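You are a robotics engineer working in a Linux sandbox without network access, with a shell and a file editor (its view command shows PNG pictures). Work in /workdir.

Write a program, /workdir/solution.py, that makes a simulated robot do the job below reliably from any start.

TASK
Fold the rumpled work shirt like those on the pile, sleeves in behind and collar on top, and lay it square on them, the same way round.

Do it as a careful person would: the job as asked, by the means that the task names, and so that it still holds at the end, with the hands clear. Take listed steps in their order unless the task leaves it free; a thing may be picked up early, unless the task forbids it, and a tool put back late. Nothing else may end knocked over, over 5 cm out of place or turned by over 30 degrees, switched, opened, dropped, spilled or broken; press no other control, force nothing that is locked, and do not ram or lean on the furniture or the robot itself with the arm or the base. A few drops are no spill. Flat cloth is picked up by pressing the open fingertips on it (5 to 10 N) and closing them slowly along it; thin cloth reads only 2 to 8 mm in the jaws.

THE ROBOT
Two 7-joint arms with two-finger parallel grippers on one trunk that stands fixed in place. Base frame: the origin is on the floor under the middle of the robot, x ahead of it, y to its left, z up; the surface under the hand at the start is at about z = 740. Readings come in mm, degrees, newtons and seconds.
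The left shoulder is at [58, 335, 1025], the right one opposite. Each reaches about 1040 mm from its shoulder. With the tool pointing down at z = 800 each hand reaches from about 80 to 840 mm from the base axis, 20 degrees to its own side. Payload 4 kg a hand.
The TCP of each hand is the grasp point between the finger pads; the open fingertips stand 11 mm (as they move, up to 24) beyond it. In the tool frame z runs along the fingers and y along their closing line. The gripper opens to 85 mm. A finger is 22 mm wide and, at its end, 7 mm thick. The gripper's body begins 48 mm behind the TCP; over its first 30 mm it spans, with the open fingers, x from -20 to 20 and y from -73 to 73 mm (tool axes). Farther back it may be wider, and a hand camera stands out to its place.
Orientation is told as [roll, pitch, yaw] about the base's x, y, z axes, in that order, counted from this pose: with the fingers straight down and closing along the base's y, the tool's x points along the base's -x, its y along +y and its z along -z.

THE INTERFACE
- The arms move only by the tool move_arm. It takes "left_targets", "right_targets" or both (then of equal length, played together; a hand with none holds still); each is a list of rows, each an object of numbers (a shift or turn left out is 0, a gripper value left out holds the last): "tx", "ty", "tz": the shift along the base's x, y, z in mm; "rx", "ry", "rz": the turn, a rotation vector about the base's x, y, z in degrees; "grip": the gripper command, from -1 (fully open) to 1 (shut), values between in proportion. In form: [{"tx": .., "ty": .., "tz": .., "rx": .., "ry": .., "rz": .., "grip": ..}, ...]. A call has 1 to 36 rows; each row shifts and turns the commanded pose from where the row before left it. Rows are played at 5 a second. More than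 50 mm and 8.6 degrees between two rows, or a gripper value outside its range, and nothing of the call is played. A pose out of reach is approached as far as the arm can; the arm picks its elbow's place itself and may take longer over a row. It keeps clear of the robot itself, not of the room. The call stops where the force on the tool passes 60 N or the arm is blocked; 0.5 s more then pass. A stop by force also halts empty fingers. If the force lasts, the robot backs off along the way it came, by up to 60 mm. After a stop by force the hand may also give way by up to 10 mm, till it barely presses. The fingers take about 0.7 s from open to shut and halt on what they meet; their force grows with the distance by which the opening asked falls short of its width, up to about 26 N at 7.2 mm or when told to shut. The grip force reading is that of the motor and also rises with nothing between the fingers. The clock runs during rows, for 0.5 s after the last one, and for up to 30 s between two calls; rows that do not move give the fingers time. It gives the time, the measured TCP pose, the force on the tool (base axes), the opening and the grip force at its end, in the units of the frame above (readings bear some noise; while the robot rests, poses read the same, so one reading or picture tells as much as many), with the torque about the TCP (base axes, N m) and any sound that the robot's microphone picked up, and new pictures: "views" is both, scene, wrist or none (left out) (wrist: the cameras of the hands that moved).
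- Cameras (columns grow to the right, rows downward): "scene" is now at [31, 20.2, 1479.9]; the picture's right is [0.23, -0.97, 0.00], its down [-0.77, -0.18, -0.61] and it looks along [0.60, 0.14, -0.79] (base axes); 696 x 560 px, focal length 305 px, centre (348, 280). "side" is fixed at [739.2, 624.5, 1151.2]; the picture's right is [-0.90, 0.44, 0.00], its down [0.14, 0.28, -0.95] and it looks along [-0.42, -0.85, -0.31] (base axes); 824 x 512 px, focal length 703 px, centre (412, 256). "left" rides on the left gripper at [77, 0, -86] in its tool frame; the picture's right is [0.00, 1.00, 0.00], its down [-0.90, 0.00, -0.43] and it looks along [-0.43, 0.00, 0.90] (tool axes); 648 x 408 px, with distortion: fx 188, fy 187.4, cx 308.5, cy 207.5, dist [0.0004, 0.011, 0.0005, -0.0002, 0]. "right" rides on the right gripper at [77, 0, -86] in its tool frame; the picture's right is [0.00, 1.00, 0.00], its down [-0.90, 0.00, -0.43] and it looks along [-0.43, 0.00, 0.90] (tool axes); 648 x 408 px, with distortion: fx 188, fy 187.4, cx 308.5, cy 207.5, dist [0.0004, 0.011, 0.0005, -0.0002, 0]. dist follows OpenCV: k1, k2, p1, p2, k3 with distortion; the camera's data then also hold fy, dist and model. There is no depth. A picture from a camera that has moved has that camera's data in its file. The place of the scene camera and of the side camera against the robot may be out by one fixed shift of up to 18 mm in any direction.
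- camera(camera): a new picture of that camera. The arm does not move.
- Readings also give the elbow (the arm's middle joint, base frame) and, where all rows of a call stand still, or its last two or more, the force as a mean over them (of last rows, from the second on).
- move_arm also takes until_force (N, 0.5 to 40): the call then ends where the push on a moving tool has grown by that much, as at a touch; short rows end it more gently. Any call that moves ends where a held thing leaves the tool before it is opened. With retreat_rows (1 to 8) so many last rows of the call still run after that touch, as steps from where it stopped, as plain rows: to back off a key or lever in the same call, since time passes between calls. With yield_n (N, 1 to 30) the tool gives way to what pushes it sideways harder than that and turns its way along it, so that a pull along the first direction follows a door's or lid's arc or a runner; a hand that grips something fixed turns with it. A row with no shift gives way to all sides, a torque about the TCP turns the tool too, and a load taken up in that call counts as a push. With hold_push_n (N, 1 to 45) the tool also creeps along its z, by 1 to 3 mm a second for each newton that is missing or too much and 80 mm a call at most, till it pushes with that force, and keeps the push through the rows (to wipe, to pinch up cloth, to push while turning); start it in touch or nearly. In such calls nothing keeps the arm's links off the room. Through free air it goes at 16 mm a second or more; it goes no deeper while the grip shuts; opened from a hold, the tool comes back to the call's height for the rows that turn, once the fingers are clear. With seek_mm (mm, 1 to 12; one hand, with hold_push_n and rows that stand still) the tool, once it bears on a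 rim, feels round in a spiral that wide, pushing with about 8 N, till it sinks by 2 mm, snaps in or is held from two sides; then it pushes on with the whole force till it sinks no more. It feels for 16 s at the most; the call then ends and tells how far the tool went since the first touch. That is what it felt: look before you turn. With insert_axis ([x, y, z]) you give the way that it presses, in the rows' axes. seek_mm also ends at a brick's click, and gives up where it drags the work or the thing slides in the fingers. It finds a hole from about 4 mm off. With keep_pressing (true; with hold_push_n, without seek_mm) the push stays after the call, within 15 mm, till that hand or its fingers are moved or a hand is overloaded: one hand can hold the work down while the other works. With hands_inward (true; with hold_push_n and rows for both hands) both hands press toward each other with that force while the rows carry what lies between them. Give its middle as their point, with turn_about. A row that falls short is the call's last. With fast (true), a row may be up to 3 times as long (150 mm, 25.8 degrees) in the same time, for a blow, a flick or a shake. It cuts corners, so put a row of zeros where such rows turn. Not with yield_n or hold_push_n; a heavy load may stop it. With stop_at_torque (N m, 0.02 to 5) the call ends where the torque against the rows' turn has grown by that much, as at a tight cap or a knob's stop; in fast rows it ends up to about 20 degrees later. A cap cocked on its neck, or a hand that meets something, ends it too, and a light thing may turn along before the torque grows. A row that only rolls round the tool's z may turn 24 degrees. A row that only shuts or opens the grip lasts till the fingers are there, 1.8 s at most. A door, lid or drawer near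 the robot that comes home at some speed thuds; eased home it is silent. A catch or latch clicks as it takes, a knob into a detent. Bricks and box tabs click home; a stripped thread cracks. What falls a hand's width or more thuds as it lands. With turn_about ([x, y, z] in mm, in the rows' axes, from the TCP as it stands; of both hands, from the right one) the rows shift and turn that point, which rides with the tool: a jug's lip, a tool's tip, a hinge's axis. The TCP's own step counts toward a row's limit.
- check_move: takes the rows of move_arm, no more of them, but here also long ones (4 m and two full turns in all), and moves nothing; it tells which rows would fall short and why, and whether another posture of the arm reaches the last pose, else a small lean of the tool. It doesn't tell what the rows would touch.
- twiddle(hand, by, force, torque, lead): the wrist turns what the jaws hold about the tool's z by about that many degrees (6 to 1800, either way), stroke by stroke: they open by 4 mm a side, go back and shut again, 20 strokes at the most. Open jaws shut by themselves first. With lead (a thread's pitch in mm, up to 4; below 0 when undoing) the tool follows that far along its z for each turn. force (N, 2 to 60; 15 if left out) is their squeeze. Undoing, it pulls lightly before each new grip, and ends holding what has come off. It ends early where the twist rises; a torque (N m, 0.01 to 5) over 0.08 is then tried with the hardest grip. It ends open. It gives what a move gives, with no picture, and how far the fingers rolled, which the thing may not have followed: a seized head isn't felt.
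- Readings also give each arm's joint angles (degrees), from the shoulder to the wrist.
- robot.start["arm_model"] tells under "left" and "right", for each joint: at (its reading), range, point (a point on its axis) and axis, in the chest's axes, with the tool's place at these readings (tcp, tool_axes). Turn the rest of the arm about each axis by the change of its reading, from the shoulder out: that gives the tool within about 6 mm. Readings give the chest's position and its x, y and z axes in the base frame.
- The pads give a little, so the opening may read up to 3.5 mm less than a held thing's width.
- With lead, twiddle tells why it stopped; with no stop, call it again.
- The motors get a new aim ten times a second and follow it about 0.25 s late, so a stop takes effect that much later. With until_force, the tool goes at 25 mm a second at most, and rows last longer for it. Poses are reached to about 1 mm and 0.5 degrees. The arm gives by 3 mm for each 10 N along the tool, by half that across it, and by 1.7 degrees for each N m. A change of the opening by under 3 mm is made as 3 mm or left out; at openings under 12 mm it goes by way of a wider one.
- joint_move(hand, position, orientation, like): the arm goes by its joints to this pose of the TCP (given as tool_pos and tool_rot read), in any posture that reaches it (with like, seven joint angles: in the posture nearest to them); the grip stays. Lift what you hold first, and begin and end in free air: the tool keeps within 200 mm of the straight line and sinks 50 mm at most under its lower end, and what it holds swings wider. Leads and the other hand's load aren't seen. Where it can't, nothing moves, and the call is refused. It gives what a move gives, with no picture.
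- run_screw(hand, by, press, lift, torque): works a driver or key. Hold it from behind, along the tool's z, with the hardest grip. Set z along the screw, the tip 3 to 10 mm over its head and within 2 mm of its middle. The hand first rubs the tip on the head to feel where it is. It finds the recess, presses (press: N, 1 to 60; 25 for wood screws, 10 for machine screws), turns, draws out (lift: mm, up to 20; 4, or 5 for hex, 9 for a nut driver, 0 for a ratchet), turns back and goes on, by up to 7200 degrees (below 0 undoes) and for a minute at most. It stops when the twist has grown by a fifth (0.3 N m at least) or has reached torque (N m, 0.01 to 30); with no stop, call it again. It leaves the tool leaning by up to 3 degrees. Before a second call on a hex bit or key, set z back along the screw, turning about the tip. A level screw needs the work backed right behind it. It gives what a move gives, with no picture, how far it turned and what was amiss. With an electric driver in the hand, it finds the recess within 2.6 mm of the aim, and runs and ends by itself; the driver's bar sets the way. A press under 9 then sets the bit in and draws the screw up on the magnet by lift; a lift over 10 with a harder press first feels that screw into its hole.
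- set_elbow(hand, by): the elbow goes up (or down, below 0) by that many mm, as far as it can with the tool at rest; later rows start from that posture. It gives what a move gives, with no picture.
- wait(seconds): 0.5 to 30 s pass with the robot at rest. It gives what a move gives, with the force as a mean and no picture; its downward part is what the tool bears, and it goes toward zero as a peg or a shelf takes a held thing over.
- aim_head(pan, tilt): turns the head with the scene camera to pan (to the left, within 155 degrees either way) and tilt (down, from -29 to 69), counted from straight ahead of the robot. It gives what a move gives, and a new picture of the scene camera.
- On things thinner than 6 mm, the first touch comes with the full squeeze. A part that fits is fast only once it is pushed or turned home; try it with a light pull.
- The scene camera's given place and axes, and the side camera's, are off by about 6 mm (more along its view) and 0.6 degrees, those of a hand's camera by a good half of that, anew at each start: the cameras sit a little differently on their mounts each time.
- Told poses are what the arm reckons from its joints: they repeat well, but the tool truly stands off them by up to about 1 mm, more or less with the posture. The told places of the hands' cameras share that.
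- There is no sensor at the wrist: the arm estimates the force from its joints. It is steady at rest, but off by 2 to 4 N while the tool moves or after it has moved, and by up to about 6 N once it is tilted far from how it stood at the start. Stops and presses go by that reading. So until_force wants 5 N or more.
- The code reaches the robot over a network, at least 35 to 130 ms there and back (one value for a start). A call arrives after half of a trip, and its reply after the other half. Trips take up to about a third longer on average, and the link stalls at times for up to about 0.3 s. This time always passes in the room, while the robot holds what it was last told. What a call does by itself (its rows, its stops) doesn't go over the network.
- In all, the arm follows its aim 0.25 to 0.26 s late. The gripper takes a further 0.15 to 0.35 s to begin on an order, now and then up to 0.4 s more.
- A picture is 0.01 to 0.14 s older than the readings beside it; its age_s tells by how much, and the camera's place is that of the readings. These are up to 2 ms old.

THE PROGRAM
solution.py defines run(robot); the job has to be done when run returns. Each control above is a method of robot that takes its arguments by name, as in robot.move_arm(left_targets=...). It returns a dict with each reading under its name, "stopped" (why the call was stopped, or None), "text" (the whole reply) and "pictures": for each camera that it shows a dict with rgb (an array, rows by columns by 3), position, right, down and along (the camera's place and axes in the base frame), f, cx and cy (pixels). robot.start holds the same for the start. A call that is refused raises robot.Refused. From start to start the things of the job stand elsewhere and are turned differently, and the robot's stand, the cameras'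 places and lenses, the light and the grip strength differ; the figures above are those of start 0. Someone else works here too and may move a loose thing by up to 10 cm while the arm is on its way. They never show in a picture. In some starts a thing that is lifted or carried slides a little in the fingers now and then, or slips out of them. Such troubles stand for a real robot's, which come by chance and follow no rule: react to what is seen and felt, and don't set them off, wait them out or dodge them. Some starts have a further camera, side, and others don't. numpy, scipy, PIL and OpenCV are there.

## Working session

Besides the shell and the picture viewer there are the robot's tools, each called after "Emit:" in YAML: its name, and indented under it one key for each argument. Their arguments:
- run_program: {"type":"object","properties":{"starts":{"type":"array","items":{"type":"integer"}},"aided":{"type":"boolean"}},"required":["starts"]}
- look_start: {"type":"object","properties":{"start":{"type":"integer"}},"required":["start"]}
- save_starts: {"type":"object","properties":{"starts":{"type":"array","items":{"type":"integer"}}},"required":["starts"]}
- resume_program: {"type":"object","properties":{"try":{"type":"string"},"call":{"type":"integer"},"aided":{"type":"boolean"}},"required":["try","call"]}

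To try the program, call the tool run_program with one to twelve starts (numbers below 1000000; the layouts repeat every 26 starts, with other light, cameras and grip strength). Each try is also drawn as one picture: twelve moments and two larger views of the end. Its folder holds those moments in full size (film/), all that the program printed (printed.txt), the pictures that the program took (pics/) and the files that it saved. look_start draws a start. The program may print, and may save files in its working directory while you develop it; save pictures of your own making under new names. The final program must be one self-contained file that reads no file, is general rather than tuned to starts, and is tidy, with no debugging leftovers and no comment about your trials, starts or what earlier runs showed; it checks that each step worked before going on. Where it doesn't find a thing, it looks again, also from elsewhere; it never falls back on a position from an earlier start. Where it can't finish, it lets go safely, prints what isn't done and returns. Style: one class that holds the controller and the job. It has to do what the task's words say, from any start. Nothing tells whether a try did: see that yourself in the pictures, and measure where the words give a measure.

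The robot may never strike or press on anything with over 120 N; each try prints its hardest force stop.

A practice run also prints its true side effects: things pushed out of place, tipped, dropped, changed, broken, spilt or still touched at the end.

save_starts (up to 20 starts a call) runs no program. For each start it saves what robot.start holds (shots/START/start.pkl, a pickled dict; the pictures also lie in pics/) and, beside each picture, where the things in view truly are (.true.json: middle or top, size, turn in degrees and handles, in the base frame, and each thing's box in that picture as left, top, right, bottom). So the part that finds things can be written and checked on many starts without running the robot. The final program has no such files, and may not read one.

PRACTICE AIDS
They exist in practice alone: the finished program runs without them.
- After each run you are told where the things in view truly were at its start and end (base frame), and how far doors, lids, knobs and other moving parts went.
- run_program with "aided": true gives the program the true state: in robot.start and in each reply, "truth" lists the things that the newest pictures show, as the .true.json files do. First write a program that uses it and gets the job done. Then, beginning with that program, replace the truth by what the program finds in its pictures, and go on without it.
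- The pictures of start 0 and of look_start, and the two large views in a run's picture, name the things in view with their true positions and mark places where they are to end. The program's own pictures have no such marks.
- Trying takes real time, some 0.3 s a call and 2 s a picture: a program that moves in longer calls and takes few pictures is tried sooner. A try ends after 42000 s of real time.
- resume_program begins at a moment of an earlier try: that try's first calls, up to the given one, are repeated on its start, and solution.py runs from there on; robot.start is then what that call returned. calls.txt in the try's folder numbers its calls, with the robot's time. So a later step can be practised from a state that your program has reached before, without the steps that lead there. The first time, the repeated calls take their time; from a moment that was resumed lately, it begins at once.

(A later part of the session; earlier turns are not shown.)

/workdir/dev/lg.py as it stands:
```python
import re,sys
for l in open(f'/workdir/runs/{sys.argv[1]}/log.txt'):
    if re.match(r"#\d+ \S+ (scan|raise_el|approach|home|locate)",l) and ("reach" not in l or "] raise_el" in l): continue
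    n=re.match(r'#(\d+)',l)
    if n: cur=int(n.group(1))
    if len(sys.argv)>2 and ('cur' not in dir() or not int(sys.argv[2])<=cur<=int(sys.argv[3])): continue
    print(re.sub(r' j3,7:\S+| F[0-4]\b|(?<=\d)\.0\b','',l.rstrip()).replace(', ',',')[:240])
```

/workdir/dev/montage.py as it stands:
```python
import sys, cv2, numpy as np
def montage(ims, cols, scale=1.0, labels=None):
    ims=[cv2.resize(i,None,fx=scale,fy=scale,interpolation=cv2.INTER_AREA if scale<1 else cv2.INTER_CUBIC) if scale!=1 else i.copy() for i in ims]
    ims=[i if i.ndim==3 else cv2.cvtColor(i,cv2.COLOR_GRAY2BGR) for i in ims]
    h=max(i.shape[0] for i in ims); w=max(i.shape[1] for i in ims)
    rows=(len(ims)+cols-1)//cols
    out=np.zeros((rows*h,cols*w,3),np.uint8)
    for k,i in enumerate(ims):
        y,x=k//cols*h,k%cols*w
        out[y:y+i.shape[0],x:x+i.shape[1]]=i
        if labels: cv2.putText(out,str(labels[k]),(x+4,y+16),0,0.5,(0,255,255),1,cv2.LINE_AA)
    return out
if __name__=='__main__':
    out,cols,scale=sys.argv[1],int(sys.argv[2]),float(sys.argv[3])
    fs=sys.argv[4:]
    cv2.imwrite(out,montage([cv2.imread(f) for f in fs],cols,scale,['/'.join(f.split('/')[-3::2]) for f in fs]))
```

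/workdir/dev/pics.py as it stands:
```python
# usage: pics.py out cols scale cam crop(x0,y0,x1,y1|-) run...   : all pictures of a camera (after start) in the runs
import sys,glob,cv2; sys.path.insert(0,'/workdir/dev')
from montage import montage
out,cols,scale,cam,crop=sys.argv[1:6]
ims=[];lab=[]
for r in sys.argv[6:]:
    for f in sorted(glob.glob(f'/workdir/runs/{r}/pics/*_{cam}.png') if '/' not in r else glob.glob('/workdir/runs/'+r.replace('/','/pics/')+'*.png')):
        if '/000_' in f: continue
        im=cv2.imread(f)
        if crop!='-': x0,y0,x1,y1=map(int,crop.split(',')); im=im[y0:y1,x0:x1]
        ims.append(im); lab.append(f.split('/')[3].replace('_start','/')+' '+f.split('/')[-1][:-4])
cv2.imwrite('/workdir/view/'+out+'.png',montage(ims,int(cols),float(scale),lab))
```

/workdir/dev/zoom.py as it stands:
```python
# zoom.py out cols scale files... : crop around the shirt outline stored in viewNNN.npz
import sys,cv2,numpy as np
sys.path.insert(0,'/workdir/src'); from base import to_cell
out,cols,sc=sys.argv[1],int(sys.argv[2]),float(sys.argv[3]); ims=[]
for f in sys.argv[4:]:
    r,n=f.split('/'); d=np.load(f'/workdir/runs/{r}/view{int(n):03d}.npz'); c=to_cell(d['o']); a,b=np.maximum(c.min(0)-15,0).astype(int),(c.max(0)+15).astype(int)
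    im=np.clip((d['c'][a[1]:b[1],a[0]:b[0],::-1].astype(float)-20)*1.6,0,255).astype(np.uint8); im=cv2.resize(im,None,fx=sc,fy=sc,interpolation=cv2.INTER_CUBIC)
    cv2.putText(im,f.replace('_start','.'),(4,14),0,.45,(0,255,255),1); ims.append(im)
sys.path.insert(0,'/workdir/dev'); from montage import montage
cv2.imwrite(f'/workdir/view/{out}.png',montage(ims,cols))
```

```bash
cd /workdir && for s in 11 18 21 8; do echo == $s; python3 dev/lg.py 021_start$s | awk '/>> sides/{n++} n>=2' | grep -v 'slide_pile\|>> down\|>> pile\|park\|let_go\|PRINT\|>> true\|>> placed' | head -15 | cut -c1-190; done; python3 dev/pics.py a 4 0.7 scene - 021_start8/1[0-9][0-9]_scene; ls runs/021_start8/pics/*scene.png | tail -8
```

```text
== 11
   >> sides held=[[-289.2,550.4],[-221.9,8.1]] stops=[55.5,48] pose=[576.2,-278.9,89.8] edges=[[-104.4,125.6],[-114.8,133.3],[-125.3,134.8],[-137.8,134.3],[-138.2,133.9]] neck=[-3.1,661.6]
#85 [224.4|2932] pinch<take(6) L[493,-278,767] w2.9 t32 R[683,-271,761] w4.3 t4
#86 [228.5|3102] fold_hem<fold_and_stack(17) L[478,344,768] w2.3 t1 R[668,351,769] w4.3 t37 F5
#87 [231.7|3192] release<fold_hem(5) L[465,399,857] w23.5 t1 R[680,405,860] w24.4 t49
     T [[574,378,745],[517,317,749],[497,279,749],[665,290,745]] neck [569,382,742] 0.26 781
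   >> package pose=[578,59.3,90.3] edges=[[-129.9,132.1],[-131.7,132.3],[-135.5,134.5],[-135.4,134.7],[-135.2,134.9],[-135,135],[-136.8,135.2]] ends=[[1.2,323.2],[-1,331.1],[-1.3,322.7],[2.3
#95 [251.3|3254] pinch_layers<take(4) L[685,80,745] w50.5 t10 R[469,75,748] w49.9 t22
#96 [253.8|3373] pinch_layers<take(4) L[690,96,750] w7.5 t24 R[463,91,751] w8.7 t30
   >> stack pose=[577.8,59.3,90.2] held=[[112.2,36.7],[-114.7,32.4]] hang=289.5
#97 [257.2|3541] stack<fold_and_stack(14) L[688,152,1082] w7.2 t9 R[464,151,1089] w8.4 t36 F5
#98 [263|3754] stack<fold_and_stack(25) L[625,-347,1101] w7.2 t46 F6 R[661,-566,1104] w8.1 t9 F6
#99 [266.7|3898] stack<fold_and_stack(15) L[319,-395,802] w7.2 t12 F5 R[350,-621,800] w8.4 t0
#100 [269.8|4021] release<stack(5) L[281,-400,890] w40 t13 R[315,-628,890] w40.3 t0
     T [[579,-425,791],[589,-553,797],[547,-547,806],[534,-413,807]] neck [619,-457,781] 0.28 821
== 18
   >> sides held=[[-283.7,555.2],[-229.3,12.2]] stops=[68.3,61.4] pose=[632.6,147.1,90.5] edges=[[-132.2,107.8],[-139.2,116.8],[-143.9,124.2],[-140.5,127.6],[-135.4,126.7]] neck=[1.8,656.7]
#125 [299.5|3965] pinch<take(6) L[719,153,762] w2.8 t4 R[520,155,766] w3.5 t26
#126 [301.9|4046] fold_hem<fold_and_stack(9) L[718,-136,810] w2.8 t18 R[517,-132,811] w3.5 t9
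#127 [306.4|4170] fold_hem<fold_and_stack(15) L[723,461,769] w2.8 t0 R[522,463,768] w3.5 t39
#128 [309.1|4241] release<fold_hem(5) L[735,515,858] w24 t0 R[511,517,856] w23.5 t48
     T [[664,500,744],[538,416,760],[533,426,750],[700,408,745]] neck [648,518,742] 0.26 785
   >> package pose=[626.5,185.8,86.1] edges=[[-134.6,136.1],[-133.8,133.5],[-134.2,132.8],[-132.5,132.1],[-129.9,133.2],[-131.9,132.7],[-131,128]] ends=[[-3.9,331.5],[-3.2,353.9],[-2.1,335.3
#139 [328.5|4291] pinch_layers<take(4) L[734,203,744] w50.5 t10 R[518,207,749] w50.5 t30
#140 [335.1|4502] pinch_layers<take(4) L[737,223,751] w8 t24 F6 R[512,224,752] w7.5 t34
   >> stack pose=[626.7,185.8,86.1] held=[[107.2,44.4],[-116.8,30.3]] hang=309.4
#141 [339.5|4655] stack<fold_and_stack(15) L[739,276,1100] w7.5 t15 R[515,293,1116] w7.2 t54
#142 [345.5|4853] stack<fold_and_stack(23) L[801,56,1117] w7.2 t32 R[799,-168,1131] w6.8 t29
#143 [349.3|5004] stack<fold_and_stack(16) L[473,57,800] w7.2 t0 R[457,-167,801] w7.5 t0
#144 [352.3|5071] release<stack(5) L[437,57,889] w40.5 t0 R[422,-168,889] w40.5 t0
     T [[726,-6,802],[679,-168,794],[686,-167,802],[676,-48,795]] neck [776,-55,781] 0.28 818
== 21
   >> sides held=[[-291.1,551.6],[-226.9,8.7]] stops=[48.5,42.8] pose=[592.8,-367.4,87.8] edges=[[-118.6,132],[-124.7,141.7],[-128.1,142.1],[-124,142.4],[-118.7,133.9]] neck=[-3.6,654.2]
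#92 [231.6|3097] pinch<take(6) L[498,-365,767] w4.3 t38 R[705,-365,761] w3.2 t4
#93 [235.7|3230] fold_hem<fold_and_stack(17) L[508,243,769] w4.3 t5 R[717,245,769] w3.2 t29
#94 [237.9|3306] release<fold_hem(5) L[497,297,858] w24.4 t4 R[730,298,855] w23.9 t39
     T [[623,274,744],[571,264,745],[536,191,749],[724,187,752]] neck [611,283,742] 0.26 781
   >> package pose=[612.6,-40,90.1] edges=[[-134.6,135.4],[-136.6,135.4],[-136.6,137.5],[-138.5,137.5],[-136.5,137.5],[-134.4,133.6],[-132.4,127.6]] ends=[[6.1,332.1],[2.1,344.1],[-2,320],[-
#113 [277.1|3455] pinch_layers<take(4) L[725,-26,746] w50 t14 R[501,-20,747] w50.4 t20
#114 [279.3|3551] pinch_layers<take(4) L[732,-8,751] w8 t27 R[495,-3,751] w7.1 t30
   >> stack pose=[612.8,-40,90.1] held=[[118.8,31.6],[-117.4,37.4]] hang=299.1
#115 [283.1|3694] stack<fold_and_stack(15) L[731,54,1098] w7.1 t21 R[496,53,1095] w6.9 t29
#116 [288.2|3862] stack<fold_and_stack(22) L[758,-226,1116] w6.9 t49 R[827,-447,1109] w6.9 t29 F5
#117 [292|4020] stack<fold_and_stack(16) L[449,-318,802] w7.1 t9 R[522,-544,802] w7.1 t0
#118 [295.1|4122] release<stack(5) L[410,-327,889] w40 t10 R[486,-556,890] w40 t0
     T [[715,-296,786],[795,-493,770],[743,-506,791],[656,-289,802]] neck [766,-340,781] 0.3 822
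     T [[715,-296,786],[795,-493,770],[743,-506,791],[656,-289,802]] neck [766,-340,781] 0.3 822
== 8
   >> sides held=[[-288.9,550.1],[-224.6,8.4]] stops=[71.6,62.4] pose=[605.9,-312.8,88.2] edges=[[-129.4,113.1],[-130.8,117.4],[-139.6,124.9],[-142.3,122.2],[-142.1,118.1]] neck=[-2.2,656.4]
#86 [222.5|2856] pinch<take(6) L[499,-315,766] w3.5 t35 R[697,-321,763] w3.5 t4
#87 [226.5|3009] fold_hem<fold_and_stack(17) L[524,318,768] w3.5 t7 R[722,312,770] w3.2 t40
#88 [230.1|3149] release<fold_hem(9) L[514,373,858] w23.7 t5 R[737,365,858] w24.3 t51
     T [[645,358,742],[547,388,742],[511,236,749],[714,224,748]] neck [620,339,742] 0.26 796
   >> package pose=[606.9,40.6,88.8] edges=[[-131.7,132.6],[-132.5,131.8],[-131.3,131],[-130.1,130.2],[-128.9,129.4],[-127.7,128.6],[-126.5,129.7]] ends=[[3.2,347.2],[1.8,356.1],[-4.7,337.4]
#106 [268.9|3287] pinch_layers<take(4) L[717,53,745] w49.9 t10 R[498,63,748] w50.6 t23
#107 [276.3|3605] pinch_layers<take(4) L[722,69,749] w7 t24 R[493,79,751] w7 t31
   >> stack pose=[607.1,40.6,89] held=[[114.4,30.6],[-114.3,36.4]] hang=313.4
#108 [279.8|3742] stack<fold_and_stack(15) L[724,134,1117] w6.7 t18 R[494,139,1112] w6.7 t38
#109 [285.4|3917] stack<fold_and_stack(25) L[663,-344,1128] w6.7 t51 F7 R[746,-553,1124] w6.7 t23 F6
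#110 [289.2|4073] stack<fold_and_stack(16) L[350,-467,804] w6.7 t25 F5 R[436,-679,799] w6.7 t0 F5
#111 [292.5|4150] release<stack(5) L[313,-478,891] w40 t27 R[403,-692,889] w39.7 t0
     T [[608,-349,787],[716,-538,798],[612,-594,798],[558,-474,786]] neck [637,-464,785] 0.3 825
     T [[608,-349,787],[716,-538,798],[612,-594,798],[558,-474,786]] neck [637,-464,785] 0.3 825
runs/021_start8/pics/081_scene.png
runs/021_start8/pics/082_scene.png
runs/021_start8/pics/091_scene.png
runs/021_start8/pics/100_scene.png
runs/021_start8/pics/109_scene.png
runs/021_start8/pics/133_scene.png
runs/021_start8/pics/134_scene.png
runs/021_start8/pics/135_scene.png
```

```bash
cd /workdir && a=""; for f in $(ls runs/021_start6/view*.npz | sed -n 2,13p); do n=${f: -7:3}; a="$a 021_start6/$((10#$n))"; done; python3 dev/zoom.py z 4 0.8 $a; python3 dev/lg.py 021_start6 | grep -v '>> flat\|park' | cut -c1-150 | sed -n 8,120p
```

```text
     T [[517,-143,795],[443,-194,741],[494,-149,741],[563,-272,741]] neck [529,-192,744] 0.13 873
#19 [49.1|114] calibrate<prepare(5) L[478,-131,1094] w85.2 t5 R[441,-622,1076] w85.2 t0
#20 [51.5|119] calibrate<prepare(5) L[536,-79,1095] w85.2 t10 R[441,-622,1076] w85.2 t0
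#22 [55.4|127] calibrate<prepare(5) L[479,-131,1095] w85.2 t9 R[441,-622,1076] w85.2 t0
#24 [58.7|134] calibrate<prepare(5) L[421,-182,1094] w85.2 t10 R[441,-622,1076] w85.2 t0
#26 [62.4|141] calibrate<prepare(5) L[478,-129,1095] w85.2 t9 R[441,-622,1076] w85.2 t0
   >> bias left bias=[-3.6,0.8,0] lean=10
   >> ws edge=274 middle=-140 axis=595 room=816.3
#28 [65.3|147] prepare<run(0) L[478,-129,1095] w85.2 t9 R[441,-622,1076] w85.2 t0
     T [[517,-143,795],[443,-194,741],[494,-149,741],[563,-272,741]] neck [529,-192,744] 0.13 873
   >> side sign=1 pose=[-1.2,-289.8,36.9] cost=44.6 expected=0 up=0
   >> side sign=-1 pose=[1015.9,-324.2,139] cost=42.4 expected=0 up=0
#36 [81.5|338] pinch<take(8) L[431,-246,777] w7.7 t8 R[440,-586,1075] w85.2 t0
#37 [84.7|431] lay_by_diagonal<spread(13) L[484,-310,1601] w7.2 t91 R[440,-586,1075] w85.2 t0
#38 [88.4|542] lay_by_diagonal<spread(12) L[485,70,1160] w7.2 t3 R[464,-509,1029] w85.2 t0
#39 [88.4|546] pinch_tail<lay_by_diagonal(0) L[485,70,1160] w7.2 t3 R[464,-509,1029] w85.2 t0
#42 [94.5|717] pinch<pinch_tail(6) L[485,70,1160] w7.2 t3 R[540,-169,770] w2.9 t0
#43 [97.3|787] lay<lay_by_diagonal(11) L[261,168,1310] w7.7 t23 F5 R[261,-468,1310] w2.9 t24 F6
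#44 [101.7|934] lay<lay_by_diagonal(19) L[804,165,757] w7.9 t8 F9 R[806,-467,750] w2.9 t7
#45 [105.4|1045] release<lay(5) L[843,186,839] w22.3 t17 R[843,-486,838] w23.5 t17
     T [[648,158,748],[759,123,780],[463,-221,762],[602,-338,748]] neck [760,-401,756] 0.46 791
   >> side sign=1 pose=[922.2,195.8,255.1] cost=11.9 expected=0 up=0
   >> side sign=-1 pose=[627.9,226.3,260.9] cost=24.6 expected=1 up=0
#53 [123|1144] pinch<take(6) L[465,-197,771] w3.1 t0 R[440,-568,1076] w85.2 t0
#55 [128.7|1275] lay_by_diagonal<spread(13) L[484,-310,1598] w3.1 t92 R[439,-572,1075] w85.2 t0
#56 [131.5|1326] lay_by_diagonal<spread(11) L[484,70,1160] w3.1 t3 R[465,-510,1030] w85.2 t0
#57 [131.5|1329] pinch_tail<lay_by_diagonal(0) L[484,70,1160] w3.1 t3 R[465,-510,1030] w85.2 t0
#60 [137|1502] pinch<pinch_tail(6) L[485,70,1160] w3.1 t3 R[467,-304,771] w2.4 t0
#61 [140.6|1604] lay<lay_by_diagonal(11) L[261,210,1311] w3.1 t23 R[263,-510,1310] w2.4 t21
#62 [144.9|1702] lay<lay_by_diagonal(19) L[803,210,751] w3.1 t6 R[804,-510,752] w2.4 t9
#63 [148.9|1788] release<lay(5) L[842,225,837] w24 t16 R[841,-524,837] w24.5 t17
     T [[808,-512,748],[679,-299,742],[819,213,741],[389,-339,750]] neck [489,23,742] 0.6 774
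   >> side sign=1 pose=[595.7,-513.1,101.5] cost=25 expected=1 up=1
   >> side sign=-1 pose=[1015.3,-325.3,148.6] cost=9.7 expected=1 up=1
#71 [165.5|1928] pinch<take(6) L[405,-250,770] w3.1 t0 R[827,-510,771] w3.6 t15
#72 [169.1|2053] lay<lay_by_side(14) L[239,68,1399] w3.1 t34 F5 R[239,-468,1398] w3.6 t38 F6
#73 [174|2263] lay<lay_by_side(21) L[804,67,753] w3.1 t13 R[806,-468,753] w3.1 t7
#74 [177.3|2384] release<lay(5) L[842,87,837] w24 t20 R[843,-487,837] w24.5 t17
     T [[853,-393,742],[516,-440,742],[244,-14,717],[757,58,751]] neck [582,145,742] 0.85 772
#82 [193.6|2495] pinch<take(6) L[345,45,771] w2.4 t0 R[505,-482,770] w3.1 t0
#83 [196.7|2569] lay<lay_by_side(12) L[240,82,1396] w2.4 t33 R[240,-470,1397] w3.1 t37
#84 [201.5|2729] lay<lay_by_side(21) L[803,83,750] w2.4 t13 R[803,-470,749] w3.1 t8
#85 [204.5|2797] release<lay(5) L[841,98,837] w24.5 t19 R[841,-486,838] w24 t16
     T [[440,-477,742],[728,-475,748],[715,83,752],[306,-40,741]] neck [603,144,742] 0.8 769
#95 [222.2|2899] pinch<take(6) L[378,55,770] w2.4 t0 R[370,-441,771] w2.9 t2
#96 [225.2|2974] lay<lay_by_side(11) L[240,60,1398] w2.4 t33 R[239,-470,1397] w2.4 t37
#97 [230.2|3123] lay<lay_by_side(21) L[804,60,748] w2.4 t14 R[803,-470,748] w2.9 t7
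#98 [232.2|3176] release<lay(5) L[841,75,836] w24.5 t20 R[841,-485,838] w23.5 t16
     T [[746,-502,742],[452,-472,742],[293,-20,741],[693,42,748]] neck [623,143,742] 0.82 778
#104 [246|3311] pinch<take(6) L[390,64,770] w3.1 t0 R[391,-454,771] w3.1 t0
#105 [248.9|3392] lay<lay_by_side(11) L[240,61,1398] w3.1 t33 R[240,-470,1396] w3.1 t37
#106 [253.9|3541] lay<lay_by_side(21) L[803,60,748] w3.1 t14 R[803,-470,749] w3.1 t8
#107 [256.3|3601] release<lay(5) L[841,76,837] w24 t21 R[841,-485,839] w24.5 t17
     T [[472,-492,742],[752,-482,744],[726,76,746],[307,-41,742]] neck [625,139,742] 0.78 775
   >> side sign=1 pose=[565.9,136.2,288] cost=14 expected=0 up=0
   >> side sign=-1 pose=[634,135.7,253.7] cost=9.5 expected=0 up=0
#113 [273.4|3780] pinch<take(8) L[426,69,1074] w84.7 t0 R[800,-470,774] w3.1 t12
#115 [278.8|3901] put_down<lay_by_diagonal(14) L[438,190,1075] w84.7 t0 R[524,-139,1480] w3.1 t50
#116 [282|3987] put_down<lay_by_diagonal(13) L[438,190,1076] w84.7 t0 R[524,-91,811] w3.1 t0
#117 [284.3|4071] release<put_down(5) L[439,189,1075] w84.7 t0 R[524,-81,901] w70.1 t0
     T [[524,-87,789],[526,-110,846],[546,-94,749],[537,-161,741]] neck [579,-192,741] 0.12 871
   >> side sign=1 pose=[855.5,-497.9,158.6] cost=44.1 expected=0 up=0
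   >> side sign=-1 pose=[1032,-185.4,148.2] cost=44.9 expected=0 up=0
#127 [307.3|4370] pinch<take(8) L[474,-21,772] w6 t8 R[442,-570,1073] w85.2 t0
#129 [312.8|4505] lay_by_diagonal<spread(13) L[483,-311,1600] w4.8 t91 R[439,-571,1075] w85.2 t0
#130 [315.9|4584] lay_by_diagonal<spread(12) L[485,70,1159] w4.3 t3 R[464,-510,1030] w85.2 t0
#131 [315.9|4586] pinch_tail<lay_by_diagonal(0) L[485,70,1159] w4.3 t3 R[464,-510,1030] w85.2 t0
#135 [324.8|4807] pinch<pinch_tail(6) L[485,70,1159] w4.3 t3 R[452,-104,770] w3.1 t0
#136 [327.6|4889] lay<lay_by_diagonal(11) L[262,137,1310] w4.3 t22 R[261,-438,1310] w3.1 t24
#137 [332|5005] lay<lay_by_diagonal(19) L[804,137,752] w4.8 t9 F7 R[804,-437,749] w3.1 t6
#138 [335.8|5078] release<lay(5) L[842,153,837] w23.5 t18 R[842,-452,837] w24 t16
     T [[405,-128,742],[611,142,767],[612,155,753],[787,-426,754]] neck [548,-162,742] 0.45 787
   >> side sign=1 pose=[580.3,-440.5,98] cost=12.9 expected=1 up=0
   >> side sign=-1 pose=[1002.6,-350.4,126] cost=13.9 expected=1 up=0
#143 [348.5|5163] pinch<take(6) L[754,143,771] w3.1 t3 R[809,-427,772] w3.6 t10
#144 [351.9|5257] lay<lay_by_side(13) L[239,70,1397] w3.1 t33 R[239,-469,1398] w3.1 t37
#145 [356.6|5384] lay<lay_by_side(21) L[804,70,749] w3.1 t13 R[804,-471,748] w2.9 t7
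#146 [358.8|5448] release<lay(5) L[842,85,837] w24 t20 R[842,-485,838] w24 t17
     T [[438,-107,747],[706,98,753],[465,37,751],[804,-490,748]] neck [464,-313,744] 0.51 779
   >> side sign=1 pose=[593.2,-597.4,106.3] cost=20.1 expected=1 up=0
   >> side sign=-1 pose=[645.4,220.9,246.9] cost=23.2 expected=0 up=0
#154 [373.7|5555] pinch<take(6) L[468,42,770] w3.1 t0 R[440,-570,1075] w85.2 t0
#155 [377.4|5667] lay_by_diagonal<spread(14) L[484,-310,1600] w2.9 t91 R[440,-571,1075] w85.2 t0
#156 [381|5778] lay_by_diagonal<spread(11) L[485,70,1161] w2.9 t3 R[464,-510,1030] w85.2 t0
#157 [381|5782] pinch_tail<lay_by_diagonal(0) L[485,70,1161] w2.9 t3 R[464,-510,1030] w85.2 t0
#162 [389|6052] pinch<pinch_tail(6) L[484,69,1161] w2.9 t3 R[486,-340,770] w3.6 t0
#163 [391.8|6147] lay<lay_by_diagonal(11) L[262,210,1310] w2.9 t23 R[261,-509,1310] w3.6 t21 F5
#164 [396.2|6293] lay<lay_by_diagonal(19) L[803,209,749] w2.9 t6 R[804,-509,749] w3.6 t8
#165 [399|6376] release<lay(5) L[842,225,839] w24 t15 R[842,-525,838] w24.5 t18
     T [[331,-393,742],[319,42,753],[802,203,756],[797,-496,746]] neck [664,-146,746] 0.73 768
   >> side sign=1 pose=[945,-18.1,207.3] cost=15 expected=1 up=0
   >> side sign=-1 pose=[956,-282.5,157.8] cost=13.9 expected=1 up=0
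#172 [416.7|6459] pinch<take(6) L[330,32,771] w3.6 t0 R[441,-569,1075] w85.2 t0
#174 [422.4|6594] lay_by_diagonal<spread(14) L[484,-310,1600] w3.6 t92 R[439,-570,1074] w85.2 t0
#175 [425.5|6660] lay_by_diagonal<spread(12) L[484,70,1160] w3.6 t3 R[465,-510,1030] w85.2 t0
#176 [425.5|6663] pinch_tail<lay_by_diagonal(0) L[484,70,1160] w3.6 t3 R[465,-510,1030] w85.2 t0
#181 [434|6841] pinch<pinch_tail(6) L[484,70,1160] w3.6 t3 R[568,-317,771] w4.8 t0
#182 [436.8|6909] lay<lay_by_diagonal(11) L[262,209,1310] w3.6 t24 R[261,-510,1310] w4.8 t22
#183 [441.2|7026] lay<lay_by_diagonal(19) L[803,210,750] w3.6 t6 R[805,-508,749] w4.8 t8
QUIT
```

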